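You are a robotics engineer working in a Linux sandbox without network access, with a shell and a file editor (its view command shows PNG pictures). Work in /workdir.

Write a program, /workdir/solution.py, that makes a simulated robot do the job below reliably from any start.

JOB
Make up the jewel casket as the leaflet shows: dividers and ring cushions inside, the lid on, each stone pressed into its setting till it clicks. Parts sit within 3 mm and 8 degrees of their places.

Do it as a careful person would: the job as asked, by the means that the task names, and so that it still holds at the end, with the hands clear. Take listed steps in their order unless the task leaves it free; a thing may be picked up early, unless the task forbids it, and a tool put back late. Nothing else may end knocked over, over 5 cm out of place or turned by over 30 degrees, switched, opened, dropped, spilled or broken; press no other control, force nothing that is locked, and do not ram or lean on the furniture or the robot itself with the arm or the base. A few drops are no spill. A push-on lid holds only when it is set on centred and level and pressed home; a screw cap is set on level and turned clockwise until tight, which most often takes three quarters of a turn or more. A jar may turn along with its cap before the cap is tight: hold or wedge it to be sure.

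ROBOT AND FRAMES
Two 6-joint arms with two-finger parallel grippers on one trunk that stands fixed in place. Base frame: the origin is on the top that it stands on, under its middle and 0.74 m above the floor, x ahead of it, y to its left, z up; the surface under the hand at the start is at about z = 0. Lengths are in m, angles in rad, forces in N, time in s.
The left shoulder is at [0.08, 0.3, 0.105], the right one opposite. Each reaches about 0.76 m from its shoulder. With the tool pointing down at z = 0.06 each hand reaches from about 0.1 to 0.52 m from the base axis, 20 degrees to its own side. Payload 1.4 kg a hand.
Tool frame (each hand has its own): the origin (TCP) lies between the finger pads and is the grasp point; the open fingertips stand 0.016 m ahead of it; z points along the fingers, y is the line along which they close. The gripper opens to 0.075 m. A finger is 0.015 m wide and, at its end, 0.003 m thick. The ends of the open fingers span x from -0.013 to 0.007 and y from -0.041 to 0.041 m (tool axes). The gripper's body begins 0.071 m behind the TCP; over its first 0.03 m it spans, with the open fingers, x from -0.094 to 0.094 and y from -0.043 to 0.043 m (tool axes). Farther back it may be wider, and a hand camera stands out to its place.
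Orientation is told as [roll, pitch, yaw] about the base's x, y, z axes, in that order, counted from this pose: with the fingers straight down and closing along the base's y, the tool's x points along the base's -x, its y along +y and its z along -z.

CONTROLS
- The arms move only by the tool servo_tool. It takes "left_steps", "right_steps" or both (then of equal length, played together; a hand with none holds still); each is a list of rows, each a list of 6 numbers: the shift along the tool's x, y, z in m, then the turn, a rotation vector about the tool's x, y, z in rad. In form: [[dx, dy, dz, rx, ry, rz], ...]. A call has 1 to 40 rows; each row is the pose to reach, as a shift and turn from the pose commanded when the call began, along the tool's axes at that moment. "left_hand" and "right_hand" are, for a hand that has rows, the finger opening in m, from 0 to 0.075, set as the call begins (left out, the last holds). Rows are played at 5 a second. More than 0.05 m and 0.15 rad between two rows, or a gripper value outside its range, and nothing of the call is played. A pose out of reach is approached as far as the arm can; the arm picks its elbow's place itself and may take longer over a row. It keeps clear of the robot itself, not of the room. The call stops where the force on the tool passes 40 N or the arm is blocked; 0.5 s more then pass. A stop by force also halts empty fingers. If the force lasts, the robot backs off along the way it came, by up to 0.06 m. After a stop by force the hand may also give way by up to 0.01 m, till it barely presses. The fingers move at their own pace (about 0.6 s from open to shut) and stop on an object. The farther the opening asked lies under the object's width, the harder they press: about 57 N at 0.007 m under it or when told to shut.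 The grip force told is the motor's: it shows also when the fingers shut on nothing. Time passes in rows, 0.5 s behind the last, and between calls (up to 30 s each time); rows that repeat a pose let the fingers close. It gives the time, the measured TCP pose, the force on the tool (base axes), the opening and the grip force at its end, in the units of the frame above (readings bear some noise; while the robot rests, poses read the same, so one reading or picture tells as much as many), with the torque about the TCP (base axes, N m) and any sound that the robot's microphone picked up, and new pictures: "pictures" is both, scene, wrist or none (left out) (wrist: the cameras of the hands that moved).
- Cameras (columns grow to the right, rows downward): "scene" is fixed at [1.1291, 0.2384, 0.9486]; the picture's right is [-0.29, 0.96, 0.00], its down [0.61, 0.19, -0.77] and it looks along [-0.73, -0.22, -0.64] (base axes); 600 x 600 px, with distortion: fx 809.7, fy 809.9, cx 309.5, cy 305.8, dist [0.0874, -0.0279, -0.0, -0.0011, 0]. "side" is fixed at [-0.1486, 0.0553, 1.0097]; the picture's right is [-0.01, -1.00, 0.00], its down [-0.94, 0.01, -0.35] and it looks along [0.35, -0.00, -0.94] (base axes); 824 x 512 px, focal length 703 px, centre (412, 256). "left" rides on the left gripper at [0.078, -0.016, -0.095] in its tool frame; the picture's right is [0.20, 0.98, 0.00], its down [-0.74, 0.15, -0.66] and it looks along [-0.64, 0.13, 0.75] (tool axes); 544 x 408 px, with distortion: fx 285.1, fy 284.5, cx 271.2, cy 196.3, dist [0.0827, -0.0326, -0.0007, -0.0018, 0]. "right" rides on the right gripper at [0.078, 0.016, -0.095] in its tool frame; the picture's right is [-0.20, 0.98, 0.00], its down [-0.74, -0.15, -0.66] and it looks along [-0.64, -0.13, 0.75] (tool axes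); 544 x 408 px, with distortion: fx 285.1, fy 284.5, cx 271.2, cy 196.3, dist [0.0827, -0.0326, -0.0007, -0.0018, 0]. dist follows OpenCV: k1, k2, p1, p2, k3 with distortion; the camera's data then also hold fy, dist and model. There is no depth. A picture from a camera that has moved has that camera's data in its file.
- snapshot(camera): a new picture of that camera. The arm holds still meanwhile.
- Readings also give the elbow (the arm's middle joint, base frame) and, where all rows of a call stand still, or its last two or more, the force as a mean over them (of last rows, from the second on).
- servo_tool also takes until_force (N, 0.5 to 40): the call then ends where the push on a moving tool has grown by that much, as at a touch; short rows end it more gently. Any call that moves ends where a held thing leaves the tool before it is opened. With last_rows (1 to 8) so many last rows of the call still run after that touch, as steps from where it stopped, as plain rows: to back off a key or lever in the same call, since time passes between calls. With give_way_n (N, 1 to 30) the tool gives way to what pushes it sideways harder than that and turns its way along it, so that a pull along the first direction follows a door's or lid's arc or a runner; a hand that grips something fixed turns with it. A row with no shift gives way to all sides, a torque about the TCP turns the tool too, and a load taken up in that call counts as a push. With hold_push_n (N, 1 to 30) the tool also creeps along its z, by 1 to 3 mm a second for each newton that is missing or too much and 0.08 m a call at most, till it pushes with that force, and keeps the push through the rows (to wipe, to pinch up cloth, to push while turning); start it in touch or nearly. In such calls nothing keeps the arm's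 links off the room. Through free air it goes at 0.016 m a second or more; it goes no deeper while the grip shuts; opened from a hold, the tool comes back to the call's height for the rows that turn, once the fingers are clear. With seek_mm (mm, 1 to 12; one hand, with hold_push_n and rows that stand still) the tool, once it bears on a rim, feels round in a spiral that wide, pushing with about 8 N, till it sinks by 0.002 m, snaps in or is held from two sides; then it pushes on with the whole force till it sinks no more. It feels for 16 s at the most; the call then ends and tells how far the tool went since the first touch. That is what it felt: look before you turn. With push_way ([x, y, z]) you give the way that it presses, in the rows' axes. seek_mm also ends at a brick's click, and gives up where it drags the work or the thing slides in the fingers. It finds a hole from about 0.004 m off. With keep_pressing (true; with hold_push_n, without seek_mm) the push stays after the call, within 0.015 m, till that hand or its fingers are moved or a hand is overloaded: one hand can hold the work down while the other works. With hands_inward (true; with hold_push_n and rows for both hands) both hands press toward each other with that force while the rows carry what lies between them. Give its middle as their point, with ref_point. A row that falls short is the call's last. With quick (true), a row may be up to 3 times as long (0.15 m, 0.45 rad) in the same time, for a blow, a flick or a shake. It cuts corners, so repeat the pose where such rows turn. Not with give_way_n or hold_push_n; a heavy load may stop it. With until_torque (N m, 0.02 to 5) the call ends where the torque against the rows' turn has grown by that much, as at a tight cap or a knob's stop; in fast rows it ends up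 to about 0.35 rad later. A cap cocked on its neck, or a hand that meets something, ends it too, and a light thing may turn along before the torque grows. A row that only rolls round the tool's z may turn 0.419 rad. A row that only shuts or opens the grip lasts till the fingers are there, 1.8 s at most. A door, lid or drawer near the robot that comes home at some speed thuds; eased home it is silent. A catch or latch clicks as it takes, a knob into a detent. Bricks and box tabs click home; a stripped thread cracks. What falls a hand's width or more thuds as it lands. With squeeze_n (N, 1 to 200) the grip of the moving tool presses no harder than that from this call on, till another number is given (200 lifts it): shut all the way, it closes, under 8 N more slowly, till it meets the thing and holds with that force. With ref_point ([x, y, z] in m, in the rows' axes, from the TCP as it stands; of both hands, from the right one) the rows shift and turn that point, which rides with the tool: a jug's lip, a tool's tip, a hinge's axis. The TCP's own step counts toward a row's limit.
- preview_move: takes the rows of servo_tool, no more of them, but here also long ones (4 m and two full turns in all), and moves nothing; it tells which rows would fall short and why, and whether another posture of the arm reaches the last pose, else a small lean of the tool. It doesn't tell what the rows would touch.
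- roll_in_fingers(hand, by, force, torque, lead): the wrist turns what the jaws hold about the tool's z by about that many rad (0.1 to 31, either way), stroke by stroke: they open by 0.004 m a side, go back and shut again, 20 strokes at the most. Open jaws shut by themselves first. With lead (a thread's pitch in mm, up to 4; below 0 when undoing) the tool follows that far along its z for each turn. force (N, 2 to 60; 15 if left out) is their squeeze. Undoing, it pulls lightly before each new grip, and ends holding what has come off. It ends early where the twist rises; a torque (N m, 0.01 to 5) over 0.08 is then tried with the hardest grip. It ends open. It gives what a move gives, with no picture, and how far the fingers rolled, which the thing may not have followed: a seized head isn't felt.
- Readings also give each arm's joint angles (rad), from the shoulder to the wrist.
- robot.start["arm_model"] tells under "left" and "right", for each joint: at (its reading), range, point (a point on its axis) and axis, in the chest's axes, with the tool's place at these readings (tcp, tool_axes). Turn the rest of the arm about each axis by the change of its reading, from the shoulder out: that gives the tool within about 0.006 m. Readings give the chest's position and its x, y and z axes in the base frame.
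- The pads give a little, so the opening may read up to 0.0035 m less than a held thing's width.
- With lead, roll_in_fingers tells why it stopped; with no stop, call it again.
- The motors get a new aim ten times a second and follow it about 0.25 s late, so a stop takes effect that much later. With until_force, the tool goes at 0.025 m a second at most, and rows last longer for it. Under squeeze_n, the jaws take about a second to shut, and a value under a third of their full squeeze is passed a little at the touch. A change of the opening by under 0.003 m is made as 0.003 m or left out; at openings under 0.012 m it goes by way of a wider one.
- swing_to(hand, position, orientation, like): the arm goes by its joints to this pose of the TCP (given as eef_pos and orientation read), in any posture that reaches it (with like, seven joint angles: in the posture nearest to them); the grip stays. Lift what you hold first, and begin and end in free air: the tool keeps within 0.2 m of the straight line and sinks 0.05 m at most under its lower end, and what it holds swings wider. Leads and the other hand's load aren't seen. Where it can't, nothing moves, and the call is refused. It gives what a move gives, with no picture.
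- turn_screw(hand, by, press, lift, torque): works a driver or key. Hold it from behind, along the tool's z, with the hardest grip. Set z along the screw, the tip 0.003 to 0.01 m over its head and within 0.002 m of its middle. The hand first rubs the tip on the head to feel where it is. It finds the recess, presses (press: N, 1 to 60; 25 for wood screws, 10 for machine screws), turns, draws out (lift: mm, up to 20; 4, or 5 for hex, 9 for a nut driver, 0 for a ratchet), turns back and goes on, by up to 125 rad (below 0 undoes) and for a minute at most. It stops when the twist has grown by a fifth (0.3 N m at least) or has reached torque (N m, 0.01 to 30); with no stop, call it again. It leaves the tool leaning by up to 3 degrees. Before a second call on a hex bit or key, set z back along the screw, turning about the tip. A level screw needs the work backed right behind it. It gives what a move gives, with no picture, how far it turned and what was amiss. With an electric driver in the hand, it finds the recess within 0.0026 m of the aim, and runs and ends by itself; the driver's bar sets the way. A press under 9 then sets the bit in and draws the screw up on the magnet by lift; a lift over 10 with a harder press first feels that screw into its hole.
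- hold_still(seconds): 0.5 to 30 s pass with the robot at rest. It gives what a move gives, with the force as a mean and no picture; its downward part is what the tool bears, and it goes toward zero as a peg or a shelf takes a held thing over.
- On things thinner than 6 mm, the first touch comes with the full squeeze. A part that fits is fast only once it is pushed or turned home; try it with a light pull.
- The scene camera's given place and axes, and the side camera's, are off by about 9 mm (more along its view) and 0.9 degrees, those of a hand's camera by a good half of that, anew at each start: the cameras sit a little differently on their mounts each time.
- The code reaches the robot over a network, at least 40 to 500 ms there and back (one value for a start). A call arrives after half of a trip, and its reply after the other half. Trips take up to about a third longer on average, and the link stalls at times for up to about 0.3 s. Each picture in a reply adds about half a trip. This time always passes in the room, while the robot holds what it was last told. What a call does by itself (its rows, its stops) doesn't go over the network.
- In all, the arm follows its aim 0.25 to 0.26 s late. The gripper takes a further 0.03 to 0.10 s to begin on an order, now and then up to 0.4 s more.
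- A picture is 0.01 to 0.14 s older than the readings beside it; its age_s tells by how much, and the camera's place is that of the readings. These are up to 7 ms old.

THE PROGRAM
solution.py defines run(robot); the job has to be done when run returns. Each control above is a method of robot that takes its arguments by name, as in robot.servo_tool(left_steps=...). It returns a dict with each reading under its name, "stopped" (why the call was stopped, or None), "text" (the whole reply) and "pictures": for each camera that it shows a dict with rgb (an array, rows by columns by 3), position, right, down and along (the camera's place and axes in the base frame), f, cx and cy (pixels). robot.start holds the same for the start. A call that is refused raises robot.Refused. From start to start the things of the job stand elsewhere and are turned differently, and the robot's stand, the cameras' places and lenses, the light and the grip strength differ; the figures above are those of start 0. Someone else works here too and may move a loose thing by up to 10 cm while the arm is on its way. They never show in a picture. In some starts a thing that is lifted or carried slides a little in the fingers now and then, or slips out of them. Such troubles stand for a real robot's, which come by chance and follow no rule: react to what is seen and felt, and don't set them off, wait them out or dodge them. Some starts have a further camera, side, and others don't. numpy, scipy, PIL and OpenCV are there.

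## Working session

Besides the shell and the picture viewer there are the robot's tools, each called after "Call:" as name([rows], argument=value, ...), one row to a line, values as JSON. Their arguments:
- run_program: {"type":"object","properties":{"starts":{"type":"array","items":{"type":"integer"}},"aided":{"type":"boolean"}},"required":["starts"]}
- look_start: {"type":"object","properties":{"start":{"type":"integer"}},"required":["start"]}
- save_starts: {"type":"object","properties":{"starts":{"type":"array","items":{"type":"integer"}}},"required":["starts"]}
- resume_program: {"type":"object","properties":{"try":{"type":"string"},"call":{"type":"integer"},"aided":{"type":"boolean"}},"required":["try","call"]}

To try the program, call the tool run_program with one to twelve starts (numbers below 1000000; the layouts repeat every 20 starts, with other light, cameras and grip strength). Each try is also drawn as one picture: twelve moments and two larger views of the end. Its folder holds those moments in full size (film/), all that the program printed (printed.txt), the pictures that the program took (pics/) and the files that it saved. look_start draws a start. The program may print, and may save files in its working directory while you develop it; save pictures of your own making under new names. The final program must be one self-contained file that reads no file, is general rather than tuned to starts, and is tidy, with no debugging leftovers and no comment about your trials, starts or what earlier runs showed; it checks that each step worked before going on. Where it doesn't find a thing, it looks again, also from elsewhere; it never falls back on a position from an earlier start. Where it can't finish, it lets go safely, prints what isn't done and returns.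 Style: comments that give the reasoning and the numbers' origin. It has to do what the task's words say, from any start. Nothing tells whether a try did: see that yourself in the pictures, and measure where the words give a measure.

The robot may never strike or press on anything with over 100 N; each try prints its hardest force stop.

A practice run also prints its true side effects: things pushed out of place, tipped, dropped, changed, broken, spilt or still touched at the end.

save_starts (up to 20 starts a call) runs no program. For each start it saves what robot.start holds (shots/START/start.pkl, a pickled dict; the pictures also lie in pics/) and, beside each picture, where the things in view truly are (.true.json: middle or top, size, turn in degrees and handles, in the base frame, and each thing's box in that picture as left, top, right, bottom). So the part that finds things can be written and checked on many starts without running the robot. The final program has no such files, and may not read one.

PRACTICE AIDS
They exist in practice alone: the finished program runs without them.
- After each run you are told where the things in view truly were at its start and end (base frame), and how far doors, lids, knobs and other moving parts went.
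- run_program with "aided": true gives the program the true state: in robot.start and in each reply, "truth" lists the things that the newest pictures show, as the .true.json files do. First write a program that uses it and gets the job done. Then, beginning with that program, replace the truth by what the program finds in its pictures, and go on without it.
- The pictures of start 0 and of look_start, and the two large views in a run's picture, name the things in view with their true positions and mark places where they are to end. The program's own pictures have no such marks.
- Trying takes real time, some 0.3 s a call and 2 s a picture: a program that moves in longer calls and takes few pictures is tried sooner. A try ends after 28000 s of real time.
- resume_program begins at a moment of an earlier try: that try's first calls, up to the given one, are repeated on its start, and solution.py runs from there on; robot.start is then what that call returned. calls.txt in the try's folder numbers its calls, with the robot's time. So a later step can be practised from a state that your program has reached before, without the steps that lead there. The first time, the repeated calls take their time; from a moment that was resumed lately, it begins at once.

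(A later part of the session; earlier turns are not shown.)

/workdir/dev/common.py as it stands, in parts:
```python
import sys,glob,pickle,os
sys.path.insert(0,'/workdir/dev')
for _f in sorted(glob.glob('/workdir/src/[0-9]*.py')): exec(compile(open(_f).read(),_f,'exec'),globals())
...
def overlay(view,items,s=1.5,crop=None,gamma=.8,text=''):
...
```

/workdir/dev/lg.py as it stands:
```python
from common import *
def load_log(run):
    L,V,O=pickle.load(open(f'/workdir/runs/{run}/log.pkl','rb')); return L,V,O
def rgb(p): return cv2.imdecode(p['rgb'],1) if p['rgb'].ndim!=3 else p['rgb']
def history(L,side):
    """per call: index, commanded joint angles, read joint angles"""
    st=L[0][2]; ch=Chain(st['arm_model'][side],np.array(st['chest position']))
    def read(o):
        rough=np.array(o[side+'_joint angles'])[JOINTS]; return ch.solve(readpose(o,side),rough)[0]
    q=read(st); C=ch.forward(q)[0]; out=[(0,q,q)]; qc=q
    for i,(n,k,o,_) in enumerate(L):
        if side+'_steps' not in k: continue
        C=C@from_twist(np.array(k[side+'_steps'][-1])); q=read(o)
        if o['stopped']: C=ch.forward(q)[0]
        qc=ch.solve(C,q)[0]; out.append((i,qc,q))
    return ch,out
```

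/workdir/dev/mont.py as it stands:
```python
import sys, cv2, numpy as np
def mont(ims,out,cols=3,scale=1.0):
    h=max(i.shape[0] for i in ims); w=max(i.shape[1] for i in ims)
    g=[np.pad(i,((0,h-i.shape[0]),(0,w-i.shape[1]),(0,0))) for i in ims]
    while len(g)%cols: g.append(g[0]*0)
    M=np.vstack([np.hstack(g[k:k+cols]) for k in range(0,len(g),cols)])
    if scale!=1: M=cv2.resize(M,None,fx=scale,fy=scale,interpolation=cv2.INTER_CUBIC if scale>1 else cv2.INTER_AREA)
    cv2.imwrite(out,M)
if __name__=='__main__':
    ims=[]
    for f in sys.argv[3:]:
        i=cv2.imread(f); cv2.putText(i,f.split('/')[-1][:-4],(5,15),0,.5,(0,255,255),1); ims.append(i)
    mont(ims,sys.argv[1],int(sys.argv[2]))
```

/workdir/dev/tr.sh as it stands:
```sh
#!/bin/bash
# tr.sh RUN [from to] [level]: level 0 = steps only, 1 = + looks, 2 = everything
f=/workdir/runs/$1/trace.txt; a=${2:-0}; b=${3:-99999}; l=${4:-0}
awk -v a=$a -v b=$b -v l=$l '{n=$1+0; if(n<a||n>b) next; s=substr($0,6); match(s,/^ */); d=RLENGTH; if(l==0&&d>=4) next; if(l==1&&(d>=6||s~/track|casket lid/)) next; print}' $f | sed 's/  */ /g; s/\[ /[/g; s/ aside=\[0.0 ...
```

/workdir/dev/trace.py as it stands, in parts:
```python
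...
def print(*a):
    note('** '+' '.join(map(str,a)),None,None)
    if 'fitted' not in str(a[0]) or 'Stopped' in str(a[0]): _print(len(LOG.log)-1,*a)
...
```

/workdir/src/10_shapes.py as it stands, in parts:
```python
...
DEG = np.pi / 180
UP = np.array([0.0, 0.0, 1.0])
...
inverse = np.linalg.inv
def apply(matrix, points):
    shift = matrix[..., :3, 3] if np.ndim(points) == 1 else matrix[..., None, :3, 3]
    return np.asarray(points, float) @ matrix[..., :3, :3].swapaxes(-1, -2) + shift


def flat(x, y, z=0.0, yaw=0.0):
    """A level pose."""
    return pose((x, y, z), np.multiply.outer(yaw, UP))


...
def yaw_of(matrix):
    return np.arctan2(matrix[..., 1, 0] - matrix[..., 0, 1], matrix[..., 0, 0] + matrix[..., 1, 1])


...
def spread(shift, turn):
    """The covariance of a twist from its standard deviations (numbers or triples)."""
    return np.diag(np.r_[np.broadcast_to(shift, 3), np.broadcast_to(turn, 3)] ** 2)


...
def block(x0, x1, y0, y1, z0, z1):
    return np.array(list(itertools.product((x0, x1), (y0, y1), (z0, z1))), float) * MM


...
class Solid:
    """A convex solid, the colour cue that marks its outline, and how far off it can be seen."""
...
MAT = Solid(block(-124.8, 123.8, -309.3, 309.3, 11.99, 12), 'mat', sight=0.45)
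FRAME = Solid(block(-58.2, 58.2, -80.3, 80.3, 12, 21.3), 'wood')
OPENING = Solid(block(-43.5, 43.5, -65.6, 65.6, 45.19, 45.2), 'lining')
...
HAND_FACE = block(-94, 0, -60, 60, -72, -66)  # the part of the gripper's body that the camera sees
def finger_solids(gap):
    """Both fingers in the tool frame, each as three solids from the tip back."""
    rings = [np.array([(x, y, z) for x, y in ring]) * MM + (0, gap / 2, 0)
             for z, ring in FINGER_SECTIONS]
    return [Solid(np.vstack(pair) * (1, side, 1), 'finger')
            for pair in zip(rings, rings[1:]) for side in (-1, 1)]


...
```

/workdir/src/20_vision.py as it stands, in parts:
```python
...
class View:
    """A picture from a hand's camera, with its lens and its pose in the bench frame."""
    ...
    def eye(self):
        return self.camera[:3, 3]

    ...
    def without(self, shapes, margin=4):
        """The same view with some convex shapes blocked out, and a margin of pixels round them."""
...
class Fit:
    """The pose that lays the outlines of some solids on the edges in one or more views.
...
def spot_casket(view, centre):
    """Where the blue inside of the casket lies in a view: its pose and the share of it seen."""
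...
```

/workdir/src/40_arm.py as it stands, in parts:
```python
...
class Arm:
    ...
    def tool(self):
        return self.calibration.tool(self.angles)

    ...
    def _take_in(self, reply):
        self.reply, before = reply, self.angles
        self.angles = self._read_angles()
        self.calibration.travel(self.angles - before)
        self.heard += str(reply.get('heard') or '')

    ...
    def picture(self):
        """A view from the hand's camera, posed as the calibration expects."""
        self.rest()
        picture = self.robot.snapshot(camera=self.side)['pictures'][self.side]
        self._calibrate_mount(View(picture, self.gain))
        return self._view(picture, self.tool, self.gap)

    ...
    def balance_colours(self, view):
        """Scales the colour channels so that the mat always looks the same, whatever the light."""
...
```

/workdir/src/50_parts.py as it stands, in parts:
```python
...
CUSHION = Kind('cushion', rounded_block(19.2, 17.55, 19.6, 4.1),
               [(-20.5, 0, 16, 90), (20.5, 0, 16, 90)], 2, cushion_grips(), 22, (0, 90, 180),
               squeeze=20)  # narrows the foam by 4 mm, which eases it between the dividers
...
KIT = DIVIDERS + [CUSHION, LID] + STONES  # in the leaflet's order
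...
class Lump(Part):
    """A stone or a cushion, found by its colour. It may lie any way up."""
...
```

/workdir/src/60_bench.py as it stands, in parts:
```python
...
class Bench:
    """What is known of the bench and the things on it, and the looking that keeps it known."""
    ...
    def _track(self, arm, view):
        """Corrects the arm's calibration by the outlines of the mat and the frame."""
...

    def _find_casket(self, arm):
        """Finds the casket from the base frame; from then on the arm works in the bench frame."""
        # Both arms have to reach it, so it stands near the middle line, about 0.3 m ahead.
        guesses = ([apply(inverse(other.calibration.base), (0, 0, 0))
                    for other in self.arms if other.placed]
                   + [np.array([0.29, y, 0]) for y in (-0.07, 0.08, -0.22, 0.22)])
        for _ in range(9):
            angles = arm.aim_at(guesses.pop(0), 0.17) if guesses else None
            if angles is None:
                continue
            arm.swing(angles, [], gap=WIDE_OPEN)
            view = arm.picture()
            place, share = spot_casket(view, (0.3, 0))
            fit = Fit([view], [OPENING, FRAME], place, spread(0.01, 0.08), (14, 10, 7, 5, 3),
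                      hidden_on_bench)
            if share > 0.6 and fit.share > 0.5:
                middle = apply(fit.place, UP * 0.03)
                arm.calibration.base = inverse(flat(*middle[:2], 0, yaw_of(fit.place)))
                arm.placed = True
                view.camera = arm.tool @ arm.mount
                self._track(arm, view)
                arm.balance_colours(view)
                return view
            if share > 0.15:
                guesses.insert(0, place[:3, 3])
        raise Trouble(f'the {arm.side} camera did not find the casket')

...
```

Call:
run_program(starts=[0,1,2,3,4,5], aided=true)

```text
start 0: the program ran to its end; ended at 1153 s after 844 calls; force stops 0; side effects: none; picture: runs/012_start0/film.png
truly, at the start (base frame, m): long divider middle [0.18, 0.202, 0.023], turned -90.0 degrees; short divider middle [0.275, 0.137, 0.023], turned 0.0 degrees; short divider middle [0.275, 0.192, 0.023], turned 0.0 degrees; ring cushion middle [0.319, 0.34, 0.01], turned 5.0 degrees; ring cushion middle [0.373, 0.263, 0.022], turned 162.0 degrees; casket lid middle [0.317, -0.148, 0.027], turned 165.0 degrees; round turquoise stone middle [0.171, -0.193, 0.019], turned -165.0 degrees; round turquoise stone middle [0.12, 0.004, 0.007], turned -2.0 degrees; round turquoise stone middle [0.334, 0.015, 0.019], turned -134.0 degrees; round turquoise stone middle [0.39, -0.327, 0.007], turned 124.0 degrees; oval carnelian stone middle [0.116, -0.094, 0.007], turned 39.0 degrees; oval carnelian stone middle [0.164, -0.317, 0.007], turned 158.0 degrees; square lapis stone middle [0.252, -0.278, 0.019], turned -131.0 degrees; square lapis stone middle [0.357, -0.276, 0.019], turned -128.0 degrees; round amethyst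 stone middle [0.431, -0.275, 0.008], turned -115.0 degrees; casket leaflet middle [0.511, 0.033, 0.133], turned -90.0 degrees
truly, at the end (base frame, m): long divider middle [0.264, 0.002, 0.027], turned -90.0 degrees; short divider middle [0.264, -0.021, 0.027], turned 0.0 degrees; short divider middle [0.264, 0.024, 0.027], turned 0.0 degrees; ring cushion middle [0.284, 0.001, 0.026], turned 91.0 degrees; ring cushion middle [0.242, 0.001, 0.035], turned -84.0 degrees; casket lid middle [0.317, -0.148, 0.027], turned 165.0 degrees; round turquoise stone middle [0.171, -0.193, 0.019], turned -165.0 degrees; round turquoise stone middle [0.12, 0.004, 0.007], turned -2.0 degrees; round turquoise stone middle [0.334, 0.015, 0.019], turned -134.0 degrees; round turquoise stone middle [0.39, -0.327, 0.007], turned 124.0 degrees; oval carnelian stone middle [0.116, -0.094, 0.007], turned 39.0 degrees; oval carnelian stone middle [0.164, -0.317, 0.007], turned 158.0 degrees; square lapis stone middle [0.252, -0.278, 0.019], turned -131.0 degrees; square lapis stone middle [0.357, -0.276, 0.019], turned -128.0 degrees; round amethyst stone middle [0.431, -0.275, 0.008], turned -115.0 degrees; casket body middle [0.264, 0.002, 0.029], turned -90.0 degrees
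313 cushion: its top is 15 mm off
377 cushion: the left arm cannot reach that far
479 cushion: it does not go in between the dividers
605 cushion: no sure grip was found
643 cushion: no sure grip was found
680 cushion: no sure grip was found
717 cushion: no sure grip was found
757 cushion: no sure grip was found
797 cushion: no sure grip was found
838 cushion: no sure grip was found
841 Stopped, because the cushion could not be fitted. Not fitted: 1 x cushion, 1 x lid, 4 x turquoise, 2 x carnelian, 2 x lapis, 1 x amethyst.
calls 845 pics 108 cpu 73

start 1: the program ran to its end; ended at 107 s after 61 calls; force stops 0; side effects: casket long is still touched; picture: runs/012_start1/film.png
truly, at the start (base frame, m): long divider middle [0.23, 0.102, 0.023], turned -90.0 degrees; short divider middle [0.325, 0.037, 0.023], turned 0.0 degrees; short divider middle [0.325, 0.092, 0.023], turned 0.0 degrees; ring cushion middle [0.248, 0.209, 0.022], turned 103.0 degrees; ring cushion middle [0.299, 0.134, 0.022], turned -121.0 degrees; casket lid middle [0.377, -0.273, 0.027], turned -90.0 degrees; round turquoise stone middle [0.247, -0.084, 0.019], turned -97.0 degrees; round turquoise stone middle [0.24, -0.032, 0.019], turned 163.0 degrees; round turquoise stone middle [0.246, -0.38, 0.019], turned -165.0 degrees; round turquoise stone middle [0.295, -0.283, 0.019], turned 122.0 degrees; oval carnelian stone middle [0.163, -0.336, 0.007], turned -80.0 degrees; oval carnelian stone middle [0.209, -0.396, 0.019], turned -52.0 degrees; square lapis stone middle [0.298, -0.193, 0.019], turned -177.0 degrees; square lapis stone middle [0.404, -0.365, 0.019], turned 179.0 degrees; round amethyst stone middle [0.299, -0.237, 0.019], turned 136.0 degrees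; casket leaflet middle [0.572, -0.146, 0.133], turned -93.0 degrees
truly, at the end (base frame, m): long divider middle [0.23, 0.101, 0.11], turned -90.0 degrees; short divider middle [0.325, 0.037, 0.023], turned 0.0 degrees; short divider middle [0.325, 0.092, 0.023], turned 0.0 degrees; ring cushion middle [0.248, 0.209, 0.022], turned 103.0 degrees; ring cushion middle [0.299, 0.134, 0.022], turned -121.0 degrees; casket lid middle [0.377, -0.273, 0.027], turned -90.0 degrees; round turquoise stone middle [0.247, -0.084, 0.019], turned -97.0 degrees; round turquoise stone middle [0.24, -0.032, 0.019], turned 163.0 degrees; round turquoise stone middle [0.246, -0.38, 0.019], turned -165.0 degrees; round turquoise stone middle [0.295, -0.283, 0.019], turned 122.0 degrees; oval carnelian stone middle [0.163, -0.336, 0.007], turned -80.0 degrees; oval carnelian stone middle [0.209, -0.396, 0.019], turned -52.0 degrees; square lapis stone middle [0.298, -0.193, 0.019], turned -177.0 degrees; round amethyst stone middle [0.299, -0.237, 0.019], turned 136.0 degrees; casket body middle [0.315, -0.098, 0.029], turned -90.0 degrees; casket board middle [0.315, -0.098, 0.011], turned -90.0 degrees
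58 long divider: there is no place to set it down
60 Stopped, because there is no place to set it down. Not fitted: 1 x long divider, 2 x short divider, 2 x cushion, 1 x lid, 4 x turquoise, 2 x carnelian, 2 x lapis, 1 x amethyst.
61 The hands could not withdraw fully, because there is no place to set it down.
calls 62 pics 16 cpu 6

start 2: the program ran to its end; ended at 699 s after 553 calls; force stops 0; side effects: none; picture: runs/012_start2/film.png
truly, at the start (base frame, m): long divider middle [0.23, 0.202, 0.023], turned -90.0 degrees; short divider middle [0.325, 0.137, 0.023], turned 0.0 degrees; short divider middle [0.325, 0.192, 0.023], turned 0.0 degrees; ring cushion middle [0.45, 0.314, 0.018], turned 87.0 degrees; ring cushion middle [0.266, 0.325, 0.018], turned 162.0 degrees; casket lid middle [0.377, -0.173, 0.027], turned -90.0 degrees; round turquoise stone middle [0.193, -0.241, 0.019], turned -16.0 degrees; round turquoise stone middle [0.146, -0.176, 0.007], turned -80.0 degrees; round turquoise stone middle [0.342, 0.094, 0.019], turned 124.0 degrees; round turquoise stone middle [0.388, -0.069, 0.019], turned -176.0 degrees; oval carnelian stone middle [0.22, -0.049, 0.019], turned 149.0 degrees; oval carnelian stone middle [0.25, -0.335, 0.007], turned 60.0 degrees; square lapis stone middle [0.308, -0.147, 0.019], turned 89.0 degrees; square lapis stone middle [0.405, -0.283, 0.019], turned -161.0 degrees; round amethyst stone middle [0.49, -0.281, 0.007], turned 177.0 degrees; casket body middle [0.315, 0.002, 0.029], turned -90.0 degrees
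truly, at the end (base frame, m): long divider middle [0.314, 0.002, 0.027], turned -90.0 degrees; short divider middle [0.314, -0.02, 0.027], turned 0.0 degrees; short divider middle [0.314, 0.024, 0.027], turned 0.0 degrees; ring cushion middle [0.358, 0.281, 0.032], turned 86.0 degrees; ring cushion middle [0.321, 0.301, 0.022], turned 128.0 degrees; casket lid middle [0.377, -0.173, 0.027], turned -90.0 degrees; round turquoise stone middle [0.193, -0.241, 0.019], turned -16.0 degrees; round turquoise stone middle [0.146, -0.176, 0.007], turned -80.0 degrees; round turquoise stone middle [0.342, 0.094, 0.019], turned 124.0 degrees; round turquoise stone middle [0.388, -0.069, 0.019], turned -176.0 degrees; oval carnelian stone middle [0.22, -0.049, 0.019], turned 149.0 degrees; oval carnelian stone middle [0.25, -0.335, 0.007], turned 60.0 degrees; square lapis stone middle [0.308, -0.147, 0.019], turned 89.0 degrees; square lapis stone middle [0.405, -0.283, 0.019], turned -161.0 degrees; round amethyst stone middle [0.49, -0.281, 0.007], turned 177.0 degrees; casket body middle [0.314, 0.002, 0.029], turned -90.0 degrees
291 cushion: the left arm was stopped in row 9 (left hand): the held thing left the tool; the commanded pose is now the measured one
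362 cushion: no sure grip was found
399 cushion: no sure grip was found
436 cushion: no sure grip was found
473 cushion: no sure grip was found
510 cushion: no sure grip was found
547 cushion: no sure grip was found
550 Stopped, because the cushion could not be fitted. Not fitted: 2 x cushion, 1 x lid, 4 x turquoise, 2 x carnelian, 2 x lapis, 1 x amethyst.
calls 554 pics 81 cpu 52

start 3: the program ran to its end; ended at 1268 s after 902 calls; force stops 0; side effects: none; picture: runs/012_start3/film.png
truly, at the start (base frame, m): long divider middle [0.23, 0.152, 0.023], turned -90.0 degrees; short divider middle [0.325, 0.087, 0.023], turned 0.0 degrees; short divider middle [0.325, 0.142, 0.023], turned 0.0 degrees; ring cushion middle [0.439, 0.223, 0.022], turned -42.0 degrees; ring cushion middle [0.271, 0.278, 0.016], turned -174.0 degrees; casket lid middle [0.377, -0.223, 0.027], turned -90.0 degrees; round turquoise stone middle [0.206, -0.039, 0.019], turned 0.0 degrees; round turquoise stone middle [0.227, 0.02, 0.019], turned -95.0 degrees; round turquoise stone middle [0.389, 0.008, 0.019], turned 5.0 degrees; round turquoise stone middle [0.234, -0.357, 0.019], turned -155.0 degrees; oval carnelian stone middle [0.157, -0.253, 0.007], turned 166.0 degrees; oval carnelian stone middle [0.314, -0.336, 0.019], turned 61.0 degrees; square lapis stone middle [0.346, -0.322, 0.019], turned 99.0 degrees; square lapis stone middle [0.388, -0.074, 0.019], turned 119.0 degrees; round amethyst stone middle [0.413, -0.334, 0.019], turned -156.0 degrees; casket body middle [0.315, -0.048, 0.029], turned -90.0 degrees
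truly, at the end (base frame, m): long divider middle [0.314, -0.048, 0.027], turned -90.0 degrees; short divider middle [0.314, -0.026, 0.027], turned 0.0 degrees; short divider middle [0.314, -0.07, 0.027], turned 1.0 degrees; ring cushion middle [0.293, -0.049, 0.035], turned -84.0 degrees; ring cushion middle [0.334, -0.047, 0.026], turned -90.0 degrees; casket lid middle [0.377, -0.223, 0.027], turned -90.0 degrees; round turquoise stone middle [0.206, -0.039, 0.019], turned 0.0 degrees; round turquoise stone middle [0.227, 0.02, 0.019], turned -95.0 degrees; round turquoise stone middle [0.389, 0.008, 0.019], turned 5.0 degrees; round turquoise stone middle [0.234, -0.357, 0.019], turned -155.0 degrees; oval carnelian stone middle [0.157, -0.253, 0.007], turned 166.0 degrees; oval carnelian stone middle [0.314, -0.336, 0.019], turned 61.0 degrees; square lapis stone middle [0.346, -0.322, 0.019], turned 99.0 degrees; square lapis stone middle [0.388, -0.074, 0.019], turned 119.0 degrees; round amethyst stone middle [0.413, -0.334, 0.019], turned -156.0 degrees; nail brush middle [0.462, 0.65, 0.177], turned -90.0 degrees
370 cushion: its top is 14 mm off
412 cushion: no sure grip was found
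539 cushion: it does not go in between the dividers
695 cushion: no sure grip was found
733 cushion: no sure grip was found
766 cushion: no sure grip was found
799 cushion: no sure grip was found
833 cushion: no sure grip was found
863 cushion: no sure grip was found
897 cushion: no sure grip was found
899 Stopped, because the cushion could not be fitted. Not fitted: 1 x cushion, 1 x lid, 4 x turquoise, 2 x carnelian, 2 x lapis, 1 x amethyst.
calls 903 pics 119 cpu 93

start 4: the program ran to its end; ended at 216 s after 147 calls; force stops 0; side effects: none; picture: runs/012_start4/film.png
truly, at the start (base frame, m): long divider middle [0.23, 0.202, 0.023], turned -90.0 degrees; short divider middle [0.325, 0.137, 0.023], turned 0.0 degrees; short divider middle [0.325, 0.192, 0.023], turned 0.0 degrees; ring cushion middle [0.395, 0.253, 0.022], turned 27.0 degrees; ring cushion middle [0.176, 0.27, 0.018], turned -106.0 degrees; casket lid middle [0.377, -0.173, 0.027], turned -90.0 degrees; round turquoise stone middle [0.146, -0.203, 0.007], turned -80.0 degrees; round turquoise stone middle [0.234, -0.025, 0.019], turned 53.0 degrees; round turquoise stone middle [0.266, -0.132, 0.019], turned -113.0 degrees; round turquoise stone middle [0.259, -0.324, 0.007], turned 69.0 degrees; oval carnelian stone middle [0.2, 0.053, 0.019], turned 51.0 degrees; oval carnelian stone middle [0.396, -0.327, 0.007], turned -69.0 degrees; square lapis stone middle [0.301, -0.324, 0.007], turned 124.0 degrees; square lapis stone middle [0.348, -0.337, 0.007], turned 5.0 degrees; round amethyst stone middle [0.445, -0.315, 0.007], turned -147.0 degrees; casket body middle [0.315, 0.002, 0.029], turned -90.0 degrees
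truly, at the end (base frame, m): long divider middle [0.23, 0.202, 0.023], turned -90.0 degrees; short divider middle [0.325, 0.137, 0.023], turned 0.0 degrees; short divider middle [0.325, 0.192, 0.023], turned 0.0 degrees; ring cushion middle [0.395, 0.253, 0.022], turned 27.0 degrees; ring cushion middle [0.176, 0.27, 0.018], turned -106.0 degrees; casket lid middle [0.377, -0.173, 0.027], turned -90.0 degrees; round turquoise stone middle [0.146, -0.203, 0.007], turned -80.0 degrees; round turquoise stone middle [0.234, -0.025, 0.019], turned 53.0 degrees; round turquoise stone middle [0.266, -0.132, 0.019], turned -113.0 degrees; round turquoise stone middle [0.259, -0.324, 0.007], turned 69.0 degrees; oval carnelian stone middle [0.2, 0.053, 0.019], turned 51.0 degrees; oval carnelian stone middle [0.396, -0.327, 0.007], turned -69.0 degrees; square lapis stone middle [0.301, -0.324, 0.007], turned 124.0 degrees; square lapis stone middle [0.348, -0.337, 0.007], turned 5.0 degrees; round amethyst stone middle [0.445, -0.315, 0.007], turned -147.0 degrees; casket body middle [0.315, 0.002, 0.029], turned -90.0 degrees
41 long divider: it is no longer where it was
61 long divider: the fingers closed on nothing
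75 long divider: it is no longer where it was
96 long divider: it is no longer where it was
108 long divider: it is no longer where it was
129 long divider: it is no longer where it was
141 long divider: it is no longer where it was
144 Stopped, because the long divider could not be fitted. Not fitted: 1 x long divider, 2 x short divider, 2 x cushion, 1 x lid, 4 x turquoise, 2 x carnelian, 2 x lapis, 1 x amethyst.
calls 148 pics 33 cpu 17

start 5: the program ran to its end; ended at 1314 s after 1125 calls; force stops 0; side effects: none; picture: runs/012_start5/film.png
truly, at the start (base frame, m): long divider middle [0.18, 0.102, 0.023], turned -90.0 degrees; short divider middle [0.275, 0.037, 0.023], turned 0.0 degrees; short divider middle [0.275, 0.092, 0.023], turned 0.0 degrees; ring cushion middle [0.384, 0.226, 0.018], turned -50.0 degrees; ring cushion middle [0.222, 0.201, 0.022], turned -115.0 degrees; casket lid middle [0.384, -0.433, 0.023], turned 16.0 degrees; round turquoise stone middle [0.144, 0.02, 0.019], turned -163.0 degrees; round turquoise stone middle [0.126, -0.355, 0.007], turned 74.0 degrees; round turquoise stone middle [0.258, -0.323, 0.019], turned 68.0 degrees; round turquoise stone middle [0.187, -0.422, 0.007], turned -169.0 degrees; oval carnelian stone middle [0.126, -0.133, 0.007], turned 105.0 degrees; oval carnelian stone middle [0.245, -0.39, 0.019], turned -122.0 degrees; square lapis stone middle [0.338, -0.073, 0.019], turned -174.0 degrees; square lapis stone middle [0.213, -0.378, 0.019], turned -83.0 degrees; round amethyst stone middle [0.156, -0.424, 0.007], turned -47.0 degrees; casket leaflet middle [0.523, -0.064, 0.133], turned -90.0 degrees
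truly, at the end (base frame, m): long divider middle [0.265, -0.098, 0.027], turned -90.0 degrees; short divider middle [0.265, -0.12, 0.027], turned 0.0 degrees; short divider middle [0.265, -0.076, 0.027], turned 180.0 degrees; ring cushion middle [0.345, 0.182, 0.022], turned 90.0 degrees; ring cushion middle [0.243, -0.097, 0.026], turned -91.0 degrees; casket lid middle [0.385, -0.434, 0.023], turned 16.0 degrees; round turquoise stone middle [0.144, 0.02, 0.019], turned -163.0 degrees; round turquoise stone middle [0.126, -0.355, 0.007], turned 74.0 degrees; round turquoise stone middle [0.258, -0.323, 0.019], turned 68.0 degrees; round turquoise stone middle [0.187, -0.422, 0.007], turned -169.0 degrees; oval carnelian stone middle [0.126, -0.133, 0.007], turned 105.0 degrees; oval carnelian stone middle [0.245, -0.39, 0.019], turned -122.0 degrees; square lapis stone middle [0.338, -0.073, 0.019], turned -174.0 degrees; square lapis stone middle [0.213, -0.378, 0.019], turned -83.0 degrees; round amethyst stone middle [0.156, -0.424, 0.007], turned -47.0 degrees; casket body middle [0.265, -0.098, 0.029], turned -90.0 degrees
274 short divider: its top is -9 mm off
456 cushion: its top is 10 mm off
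524 cushion: it is no longer where it was
613 cushion: it does not go in between the dividers
715 cushion: it does not go in between the dividers
821 cushion: it does not go in between the dividers
1056 cushion: the left arm cannot reach that far
1103 cushion: the left arm cannot reach that far
1122 Stopped, because the cushion could not be fitted. Not fitted: 2 x cushion, 1 x lid, 4 x turquoise, 2 x carnelian, 2 x lapis, 1 x amethyst.
calls 1126 pics 108 cpu 72
```

```bash
cd /workdir
cat > dev/pics.py <<'E'
from lg import *
# pics.py RUN cols scale crop(x0,y0,x1,y1|-) idx...   (believed parts drawn when env O=1)
L,V,O=load_log(sys.argv[1]);ims=[];s=float(sys.argv[3]);c=(0,0,544,408) if sys.argv[4]=='-' else eval(sys.argv[4])
for i in map(int,sys.argv[5:]):
    v=view_of(L,V,i); items=[]
    if os.environ.get('O') and i in V: items=[([Solid(KINDS[n].corners,'')],p) for n,p,h,se in V[i]['parts']]
    ims.append(overlay(v,items,s,c,text=i))
mont(ims,'/workdir/tmp/m.png',int(sys.argv[2]))
E
cat >> dev/lg.py <<'E'
KINDS={k.name:k for k in KIT}
def view_of(L,V,i):
    (h,p),=L[i][2]['pictures'].items(); p=dict(p,rgb=rgb(p)); d=V.get(i)
    v=View(p,d['gain'] if d else np.ones(3))
    if d:
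        v.camera=d['camera']; v=v.without([apply(d['tool'],c) for c in [s.corners for s in finger_solids(d['gap'])]+[HAND_FACE]],3)
    return v
def truth(L,O,i,name=''):
    return [(t['name'],np.round((np.array(t['centre'])-O)*1e3).astype(int).tolist(),t['yaw'],t['tilt']) for t in L[i][2].get('truth',[]) if name in t['name']]
E
dev/tr.sh 012_start1 30 70 1; echo; dev/tr.sh 012_start4 20 80 1 | grep -v "new kind=[tcal][uaem]"
```

```text
 38 new kind=cushion at=[-20.7 230.4 21.8]
 38 new kind=turquoise at=[-75.0 66.2 19.0]
 38 new kind=long divider at=[-84.8 200.6 22.9]
 38 new kind=lid at=[61.9 -175.0 26.8]
 38 new kind=turquoise at=[-68.5 14.6 19.0]
 38 new kind=amethyst at=[-16.7 -138.4 19.0]
 38 new kind=short divider at=[10.7 135.4 23.0]
 38 new kind=turquoise at=[-68.4 -281.6 19.0]
 38 new kind=turquoise at=[-20.0 -185.1 19.0]
 38 new kind=carnelian at=[-151.8 -237.6 7.0]
 38 new kind=carnelian at=[-105.5 -297.5 19.0]
 38 new kind=lapis at=[87.5 -267.6 19.0]
 38 new kind=cushion at=[-60.2 317.4 9.8]
 38 new kind=short divider at=[10.6 190.1 22.9]
 38 new kind=lapis at=[-16.8 -96.1 19.0]
 38 take kind=long divider at=[-85.3 200.5 23.0]
 38 pick r d[-17.5 -486.4 98.5] r[0.2 -0.0 -124.6] at[-103 -298 163] est[-85.3 200.5 23.0] y-90 t0 true[-85 200 23] y-90 t0 score=3.88 lean=0 gap=19.0
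 44 pick r d[1.7 12.4 18.0] r[16.1 -15.8 -89.4] at[-83 201 82] est[-84.5 200.2 22.6] y-90 t0 true[-85 200 23] y-90 t0 score=3.88 lean=0 gap=19.0
 49 locate kind=long divider tilt=0.0 n=195 share=0.87 q=0.82
 49 pick r d[-0.1 -0.0 0.3] r[0.1 0.1 0.5] at[-85 188 65] est[-84.9 200.4 23.0] y-90 t0 true[-85 200 23] y-90 t0 score=4.0 lean=0 gap=19.0
 57 closed r d[0.0 -0.5 -3.5] r[-0.1 0.0 0.1] at[-85 188 31] gap=2.2 width=3.0
 58 ** long divider: there is no place to set it down
 60 ** Stopped, because there is no place to set it down. Not fitted: 1 x long divider, 2 x short divider, 2 x cushion, 1 x lid, 4 x turquoise, 2 x carnelian, 2 x lapis, 1 x amethyst.
 61 ** The hands could not withdraw fully, because there is no place to set it down.

 37 new kind=lid at=[61.6 -175.7 27.3]
 37 new kind=long divider at=[-84.9 198.7 23.2]
 37 new kind=short divider at=[10.4 132.9 23.0]
 37 new kind=short divider at=[10.8 188.0 23.0]
 37 take kind=long divider at=[-84.9 198.7 23.2]
 37 pick l d[-116.9 -293.1 96.6] r[-4.5 3.1 80.2] at[-202 -82 161] est[-84.9 198.7 23.2] y-90 t0 true[-85 200 23] y-90 t0 score=3.88 lean=0 gap=19.0
 41 lost kind=long divider at=[-84.9 198.7 23.2]
 41 new kind=long divider at=[-94.4 198.6 23.4]
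 41 ** long divider: it is no longer where it was
 44 take kind=long divider at=[-94.4 198.6 23.4]
 44 pick l d[9.1 -5.8 47.3] r[-15.7 -15.9 89.5] at[-85 205 112] est[-94.4 198.6 23.4] y-90 t0 true[-85 200 23] y-90 t0 score=3.88 lean=0 gap=19.0
 48 pick l d[-0.3 -11.1 20.7] r[-16.0 -15.8 89.5] at[-94 199 86] est[-93.9 198.6 23.4] y-90 t0 true[-85 200 23] y-90 t0 score=3.88 lean=0 gap=19.0
 53 locate kind=long divider tilt=0.1 n=94 share=0.51 q=0.47
 53 pick l d[5.3 -2.6 1.5] r[-0.1 -0.2 -0.5] at[-89 208 66] est[-93.9 198.6 23.1] y-90 t0 true[-85 200 23] y-90 t0 score=4.0 lean=0 gap=19.0
 61 closed l d[-2.8 1.8 -3.1] r[0.8 1.0 0.1] at[-97 212 32] gap=0.0 width=3.0
 61 ** long divider: the fingers closed on nothing
 66 take kind=long divider at=[-93.9 198.6 23.1]
 66 pick l d[-4.0 27.4 49.3] r[-2.4 -7.5 -179.5] at[-98 214 114] est[-93.9 198.6 23.1] y-90 t0 true[-85 200 23] y-90 t0 score=3.62 lean=6 gap=19.0
 70 pick l d[0.0 11.9 19.0] r[20.2 -20.1 -87.5] at[-93 199 84] est[-93.4 198.7 23.2] y-91 t0 true[-85 200 23] y-90 t0 score=3.62 lean=6 gap=19.0
 75 lost kind=long divider at=[-93.4 198.7 23.2]
 75 ** long divider: it is no longer where it was
```

```bash
cd /workdir; dev/tr.sh 012_start0 240 380 1 | grep -v ' pick '; dev/tr.sh 012_start0 280 313 2 | grep "lower\|gap"
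```

```text
 245 in l d[0.4 -0.1 -1.0] r[0.1 -0.2 0.0] at[12 22 37]
 261 top excess=-0.7
 263 done est[-0.3 22.0 27.4] y0 t0 true[-1 22 27] y0 t0
 263 ** short divider: fitted
 263 take kind=cushion at=[96.9 275.9 21.8]
 268 locate kind=cushion planes=[35] up=5 tilted=19 tilt=0
 273 locate kind=cushion planes=[35, 32] up=42 tilted=56 tilt=0
 281 closed l d[-0.0 -0.2 -0.8] r[0.0 0.0 0.5] at[107 261 37] gap=34.0 width=39.0
 282 put l d[127.7 260.4 -2.3] r[-0.3 0.3 -107.6] at[107 260 53] seat=0
 287 in hand planes=18 cost=55
 287 hold est[-21.2 -0.2 87.3] y-90 t0 true[-22 0 88] y-90 t0 slid=[-0.7 -0.0 1.7 -4.3 0.5 -6.1]
 290 in hand planes=22 cost=67
 290 hold est[-22.5 -0.8 67.1] y-90 t1 true[-24 0 70] y-96 t4 slid=[-1.3 -0.1 1.7 -3.6 -1.1 6.2]
 301 in l d[0.4 -0.3 12.7] r[-0.2 -0.1 0.2] at[-22 3 58]
 313 top excess=15.5
 313 ** cushion: its top is 15 mm off
 316 take kind=cushion at=[-20.9 0.2 26.3]
 320 locate kind=cushion planes=[23] up=101 tilted=70 tilt=34
 325 locate kind=cushion planes=[23, 19] up=155 tilted=85 tilt=33
 333 closed l d[-0.2 2.2 -0.5] r[0.2 -0.1 0.1] at[-15 9 54] gap=37.0 width=39.0
 334 set down l d[-74.3 -252.5 36.9] r[-24.7 22.4 -18.1] at[-15 7 74] tilt=0
 339 hold est[59.9 261.4 53.3] y110 t0 true[54 338 10] y5 t0 slid=None
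 350 lost kind=cushion at=[59.8 260.5 21.8]
 350 take kind=cushion at=[53.2 338.9 9.8]
 355 locate kind=cushion planes=[35] up=11 tilted=20 tilt=0
 360 locate kind=cushion planes=[35, 36] up=26 tilted=35 tilt=0
 368 closed l d[1.0 0.3 -1.1] r[-0.0 -0.1 0.1] at[54 338 25] gap=34.0 width=39.0
 369 put l d[74.4 338.5 -12.3] r[-0.1 -0.0 -84.0] at[53 338 42] seat=0
 374 in hand planes=26 cost=322
 374 hold est[-20.7 -1.2 87.3] y90 t0 true[-21 -1 88] y90 t0 slid=[1.0 -0.3 -0.4 -1.3 5.9 -9.9]
 377 in hand planes=27 cost=267
 377 hold est[-20.5 -0.2 67.1] y90 t1 true[-20 0 68] y80 t5 slid=[6.0 -0.2 -1.6 -7.1 -33.3 -3.7]
 377 ** cushion: the left arm cannot reach that far
 380 set down l d[-86.3 -290.1 79.8] r[14.4 -30.7 -68.0] at[-21 1 113] tilt=8
 281 gap want=0.0 before=34.3 now=34.0
 281 closed l d[-0.0 -0.2 -0.8] r[0.0 0.0 0.5] at[107 261 37] gap=34.0 width=39.0
 291 lower l d[-0.0 0.1 23.2] r[0.1 0.2 -0.7] F[-0.7 -1.1 0.2] sunk=3.0
 292 lower l d[0.1 -0.5 21.2] r[-0.3 -0.1 0.2] F[0.5 -0.8 0.8] sunk=1.9
 293 lower l d[0.0 -0.5 19.8] r[-0.3 -0.1 0.1] F[0.5 1.1 0.9] sunk=1.5
 294 lower l d[-0.1 -0.2 18.6] r[-0.2 -0.0 0.2] F[-0.5 0.2 0.1] sunk=1.2
 295 lower l d[-0.5 0.5 15.2] r[0.2 0.2 -0.2] F[-2.2 2.3 -2.0] sunk=3.4
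 296 lower l d[0.4 -0.4 12.8] r[-0.0 -0.0 -0.1] F[0.3 -0.4 -1.2] sunk=2.3
 297 lower l d[-0.2 0.6 10.3] r[0.1 0.1 -0.0] F[0.2 -0.9 0.5] sunk=2.5
 298 lower l d[0.2 0.0 8.7] r[-0.1 -0.0 -0.1] F[0.0 -1.0 -0.2] sunk=1.6
 299 lower l d[0.1 0.7 6.0] r[0.1 0.1 -0.0] F[-0.3 1.6 -0.4] sunk=2.6
 300 lower l d[0.1 -0.2 2.6] r[-0.1 -0.0 0.2] F[-0.3 1.6 -1.1] sunk=3.5
 301 lower l d[0.4 -0.3 -0.3] r[-0.2 -0.1 0.2] F[0.0 -0.9 1.1] sunk=2.9
 304 gap want=44.0 before=44.1 now=44.1
 307 gap want=16.0 before=16.1 now=16.1
 309 lower l d[0.7 -1.0 20.1] r[-0.3 -0.1 0.0] F[-2.2 2.5 1.0] sunk=-0.2
 310 lower l d[0.9 -1.1 20.0] r[-0.1 -0.3 0.0] F[0.5 -1.2 3.1] sunk=0.1
 311 lower l d[1.0 -1.2 19.5] r[-0.2 -0.1 0.0] F[0.5 -1.5 3.7] sunk=0.5
```

```bash
cd /workdir; O=1 python3 dev/pics.py 012_start0 3 1 0,0,544,300 287 290 320 374 377 325; cp tmp/m.png tmp/m1.png; O=1 python3 dev/pics.py 012_start4 3 1 0,0,544,300 41 48 53; dev/tr.sh 012_start4 0 54 2 | grep track
```

```text
 3 track r d[-1.7 4.2 0.9] r[-1.5 -0.9 -0.1] at[-32 -87 169] n=216 share=0.93
 8 track l d[-0.5 -0.5 -9.5] r[0.2 -0.2 0.1] at[-10 30 156] n=237 share=0.96
 12 track l d[-2.6 0.4 -3.3] r[0.4 0.2 0.2] at[-63 201 155] n=135 share=0.84
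 15 track l d[-9.5 -4.9 0.1] r[-0.1 1.7 -0.3] at[-77 -79 160] n=101 share=0.78
 20 track r d[4.7 2.0 -1.0] r[0.3 -0.2 -0.2] at[-55 -300 160] n=71 share=1.0
 24 track r d[1.2 -0.6 -1.0] r[-0.2 0.1 0.1] at[-201 82 160] n=121 share=0.88
 27 track r d[0.9 0.3 -0.4] r[-0.0 -0.0 -0.1] at[89 -200 156] n=98 share=0.99
 31 track l d[-3.0 3.4 -1.1] r[0.3 0.2 0.5] at[7 303 157] n=64 share=0.88
 34 track l d[1.0 1.8 1.2] r[-0.2 -0.3 -0.2] at[9 112 156] n=191 share=0.91
 37 track l d[-1.8 1.1 -1.7] r[0.7 0.5 -0.4] at[-202 -82 161] n=88 share=0.63
 41 track l d[0.3 0.1 0.4] r[-0.0 -0.1 -0.1] at[-85 201 84] n=74 share=0.47
 48 track l d[-0.1 0.3 -0.3] r[0.0 -0.0 -0.0] at[-94 199 86] n=73 share=0.44
 53 track l d[2.6 -1.6 -0.4] r[0.2 0.2 -0.2] at[-89 208 66] n=71 share=0.77
```

View /workdir/tmp/m1.png

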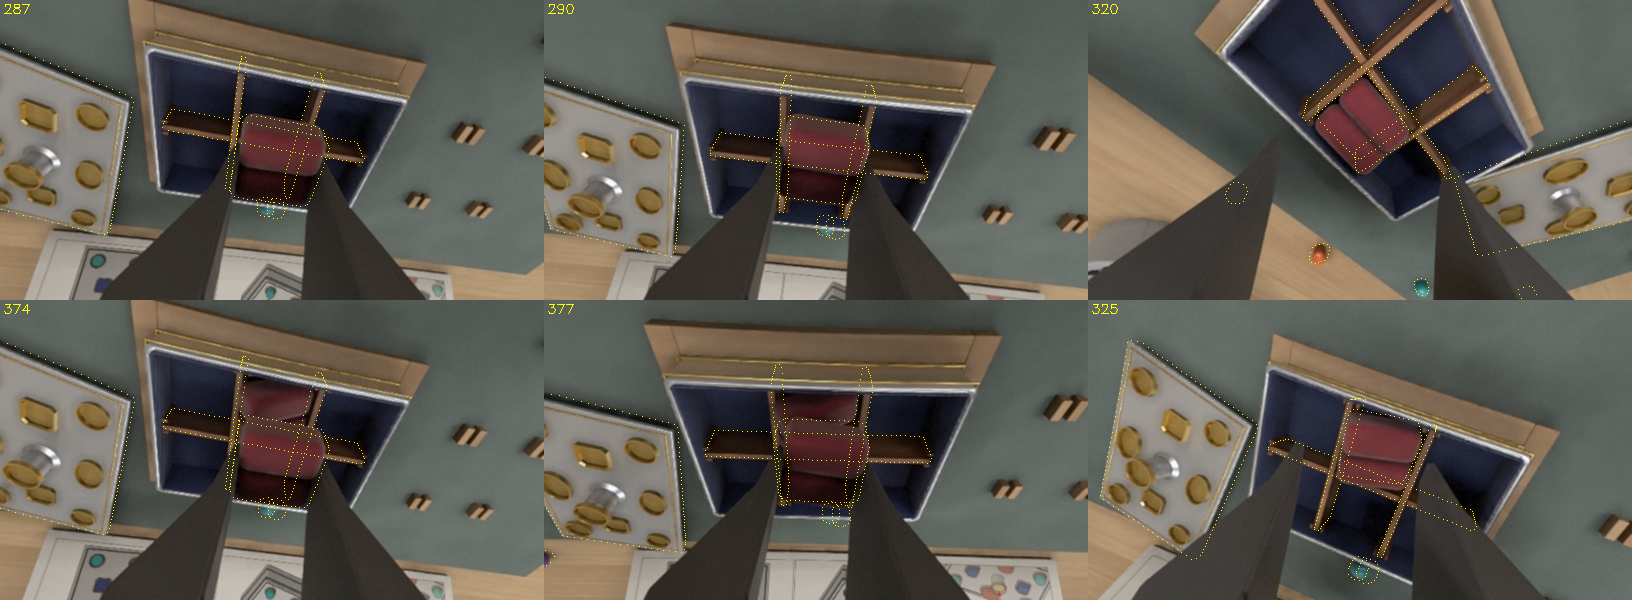

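View /workdir/tmp/m.png

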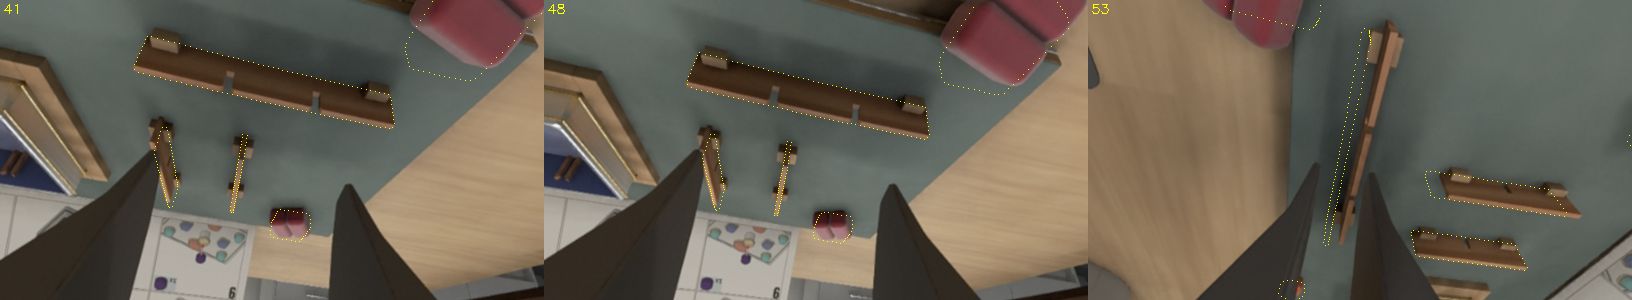

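```bash
cd /workdir; cat > dev/replay.py <<'E'
from lg import *
import common
class Fake:
    def __init__(s,L):
        s.L=L; s.start=dict(L[0][2]); s.start['pictures']={h:dict(p,rgb=rgb(p)) for h,p in s.start['pictures'].items() if 'rgb' in p}; s.i=0
    def hold_still(s,**k): return s.L[s.i-1][2]
    def snapshot(s,camera): return {'pictures':{h:dict(p,rgb=rgb(p)) for h,p in s.L[s.i][2]['pictures'].items()}}
def replay(run,upto=10**9,show=None):
    """tracking only; yields (index, bench, arm, view) for each picture"""
    L,V,O=load_log(run); R=Fake(L); B=Bench(R); arms={a.side:a for a in B.arms}; B.L,B.V,B.O=L,V,O
    for i,(n,k,o,_) in enumerate(L):
        if i>upto: break
        R.i=i
        for h,a in arms.items():
            if h+'_steps' in k: a._take_in(o)
        if n=='snapshot':
            a=arms[k['camera']]
            held=[(KINDS[nm],ho) for nm,p,ho,se in V[i]['parts'] if ho is not None] if i in V else []
            a.load=held[0] if held else None
            if i in V and any(se is not None or ho is not None for nm,p,ho,se in V[i]['parts']) and not B.parts: B.parts=[Lump(CUSHION,np.eye(4))]; B.parts[0].seat=0
            v=a.picture()
            if held: v=v.without([apply(a.tool@held[0][1],held[0][0].corners)],8)
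            if not a.placed:
                if not B._place(a,v)[0]: continue
            else: B._track(a,v)
            yield i,B,a,v
E
python3 - <<'E'
import re
def sub(f,a,b,n=1):
    s=open(f).read(); assert s.count(a)>=1,(f,a); open(f,'w').write(s.replace(a,b) if n==0 else s.replace(a,b,n))
B='/workdir/src/60_bench.py'
sub(B,'''            place, share = spot_casket(view, (0.3, 0))
            fit = Fit([view], [OPENING, FRAME], place, spread(0.01, 0.08), (14, 10, 7, 5, 3),
                      hidden_on_bench)
            if share > 0.6 and fit.share > 0.5:
                middle = apply(fit.place, UP * 0.03)
                arm.calibration.base = inverse(flat(*middle[:2], 0, yaw_of(fit.place)))
                arm.placed = True
                view.camera = arm.tool @ arm.mount
                self._track(arm, view)
                arm.balance_colours(view)
                return view
            if share > 0.15:
                guesses.insert(0, place[:3, 3])
''','''            placed, hints = self._place(arm, view)
            if placed:
                return view
            guesses = hints + guesses
''')
sub(B,'''    def _find_casket(self, arm):''','''    def _place(self, arm, view):
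        """If a view shows the whole casket, the arm works in the bench frame from then on.
        Gives whether it does, and else where a part of the casket was glimpsed."""
        place, share = spot_casket(view, (0.3, 0))
        fit = Fit([view], [OPENING, FRAME], place, spread(0.01, 0.08), (14, 10, 7, 5, 3),
                  hidden_on_bench)
        if share > 0.6 and fit.share > 0.5:
            middle = apply(fit.place, UP * 0.03)
            arm.calibration.base = inverse(flat(*middle[:2], 0, yaw_of(fit.place)))
            arm.placed = True
            view.camera = arm.tool @ arm.mount
            self._track(arm, view)
            arm.balance_colours(view)
        return arm.placed, [place[:3, 3]] if share > 0.15 else []

    def _find_casket(self, arm):''')
sub(B,'"""Finds the casket from the base frame; from then on the arm works in the bench frame."""','"""Looks for the casket, at first in the base frame."""')
E
cat > tmp/r1.py <<'E'
import sys; sys.path.insert(0,'/workdir/dev')
from replay import *
DIV=[Solid(block(-86.5,-83.5,136.5,263.5,12,34),'wood')]+[Solid(block(-31.5,51.5,y-1.5,y+1.5,12,34),'wood') for y in(135,190)]
ims=[]
np.set_printoptions(precision=1,floatmode='fixed')
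for i,B,a,v in replay('012_start4',53):
    if a.side=='left':
        s=a.calibration.state
        print(i,'mount',a.mount[:3,3]*1e3,a.mount_views,'base',s[:3]*1e3,s[3:6]/DEG,'zeros',s[6:12]/DEG,'fl',s[12:15]*1e3,s[15:18]/DEG,'loc',s[22:]/DEG, 'q',a.angles)
        ims.append(overlay(v,[([MAT,FRAME,OPENING]+DIV,np.eye(4))],1,(0,0,544,300),text=i))
mont(ims,'tmp/m.png',3)
E
python3 tmp/r1.py
```

```text
8 mount [ 82.4 -14.2 -93.6] [0.08] base [-4.3  0.5 -3.3] [-0.0  0.2  0.2] zeros [ 0.0  0.5  0.3 -1.0  0.4 -0.1] fl [ 0.0 -0.0  0.1] [-0.0 -0.0  0.0] loc [ 0.0  0.0  0.0 -0.0  0.0 -0.0] q [ 0.9  0.3  1.2  1.4  1.6 -0.0]
12 mount [ 82.3 -14.2 -93.5] [0.08, 0.08] base [-5.4 -5.0 -3.8] [-0.2  0.8  0.5] zeros [ 0.0 -0.4  0.9 -1.0  1.1 -0.4] fl [-0.1  0.3  0.3] [ 0.1  0.2 -0.0] loc [-0.0  0.0  0.0  0.0  0.1  0.1] q [ 0.5 -0.1  1.7  1.5  1.6  0.0]
15 mount [ 82.2 -14.4 -93.5] [0.08, 0.08, 0.08] base [-14.7  -1.6   1.7] [ 0.1  1.7 -0.3] zeros [ 0.0 -0.1  1.2 -1.6  1.4  0.1] fl [-2.2  2.7  0.1] [ 0.2 -0.6 -0.3] loc [ 0.2  0.0  0.0  0.1 -0.3  0.2] q [ 1.2  0.5  1.1  1.4  1.6 -1.2]
31 mount [ 82.2 -14.4 -93.5] [0.08, 0.08, 0.08] base [-16.1  -3.5   2.0] [0.0 1.9 0.2] zeros [ 0.0  0.0  1.0 -1.5  1.7 -0.3] fl [-2.9  2.5  0.0] [ 0.3 -0.6 -0.3] loc [-0.1  0.0  0.0  0.1  0.1  0.3] q [-0.2  0.0  1.6  1.5  1.6  1.1]
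34 mount [ 82.2 -14.4 -93.5] [0.08, 0.08, 0.08] base [-14.8  -3.1   2.7] [-0.1  1.5  0.3] zeros [ 0.0  0.2  1.4 -1.9  1.4 -0.5] fl [-3.3  3.1  0.2] [ 0.3 -0.6 -0.3] loc [-0.1 -0.1 -0.1  0.0  0.1 -0.2] q [0.6 0.3 1.3 1.4 1.6 0.0]
37 mount [ 82.2 -14.4 -93.5] [0.08, 0.08, 0.08] base [-13.7  -1.6   3.2] [0.0 1.1 0.5] zeros [ 0.0  0.6  1.5 -2.2  0.8 -0.7] fl [-3.5  3.4  0.3] [-0.1 -0.5 -0.4] loc [ 0.1  0.0  0.0  0.1 -0.0 -0.2] q [1.3 0.4 1.1 1.5 1.6 1.2]
41 mount [ 82.2 -14.4 -93.5] [0.08, 0.08, 0.08] base [-14.0  -1.4   3.2] [-0.0  1.1  0.4] zeros [ 0.0  0.5  1.6 -2.2  0.8 -0.7] fl [-3.6  3.4  0.3] [-0.0 -0.5 -0.4] loc [ 0.0 -0.0 -0.0 -0.0  0.0 -0.1] q [ 0.6 -0.5  2.3  1.0  1.8  0.6]
48 mount [ 82.2 -14.4 -93.5] [0.08, 0.08, 0.08] base [-14.0  -1.4   3.5] [0.0 1.1 0.4] zeros [ 0.0  0.5  1.7 -2.3  0.8 -0.7] fl [-3.6  3.5  0.2] [ 0.0 -0.5 -0.4] loc [ 0.0 -0.0  0.0 -0.0  0.0 -0.1] q [ 0.6 -0.5  2.3  1.0  1.8  0.6]
53 mount [ 82.2 -14.4 -93.5] [0.08, 0.08, 0.08] base [-14.6  -1.9  -2.4] [0.1 1.2 0.2] zeros [ 0.0  0.6  0.8 -1.1  1.1 -0.7] fl [-3.4  4.3 -0.3] [ 0.2 -0.5 -0.4] loc [ 0.0  0.1  0.0 -0.1 -0.0 -0.2] q [ 0.7 -0.3  2.2  1.1  1.6 -0.9]
```

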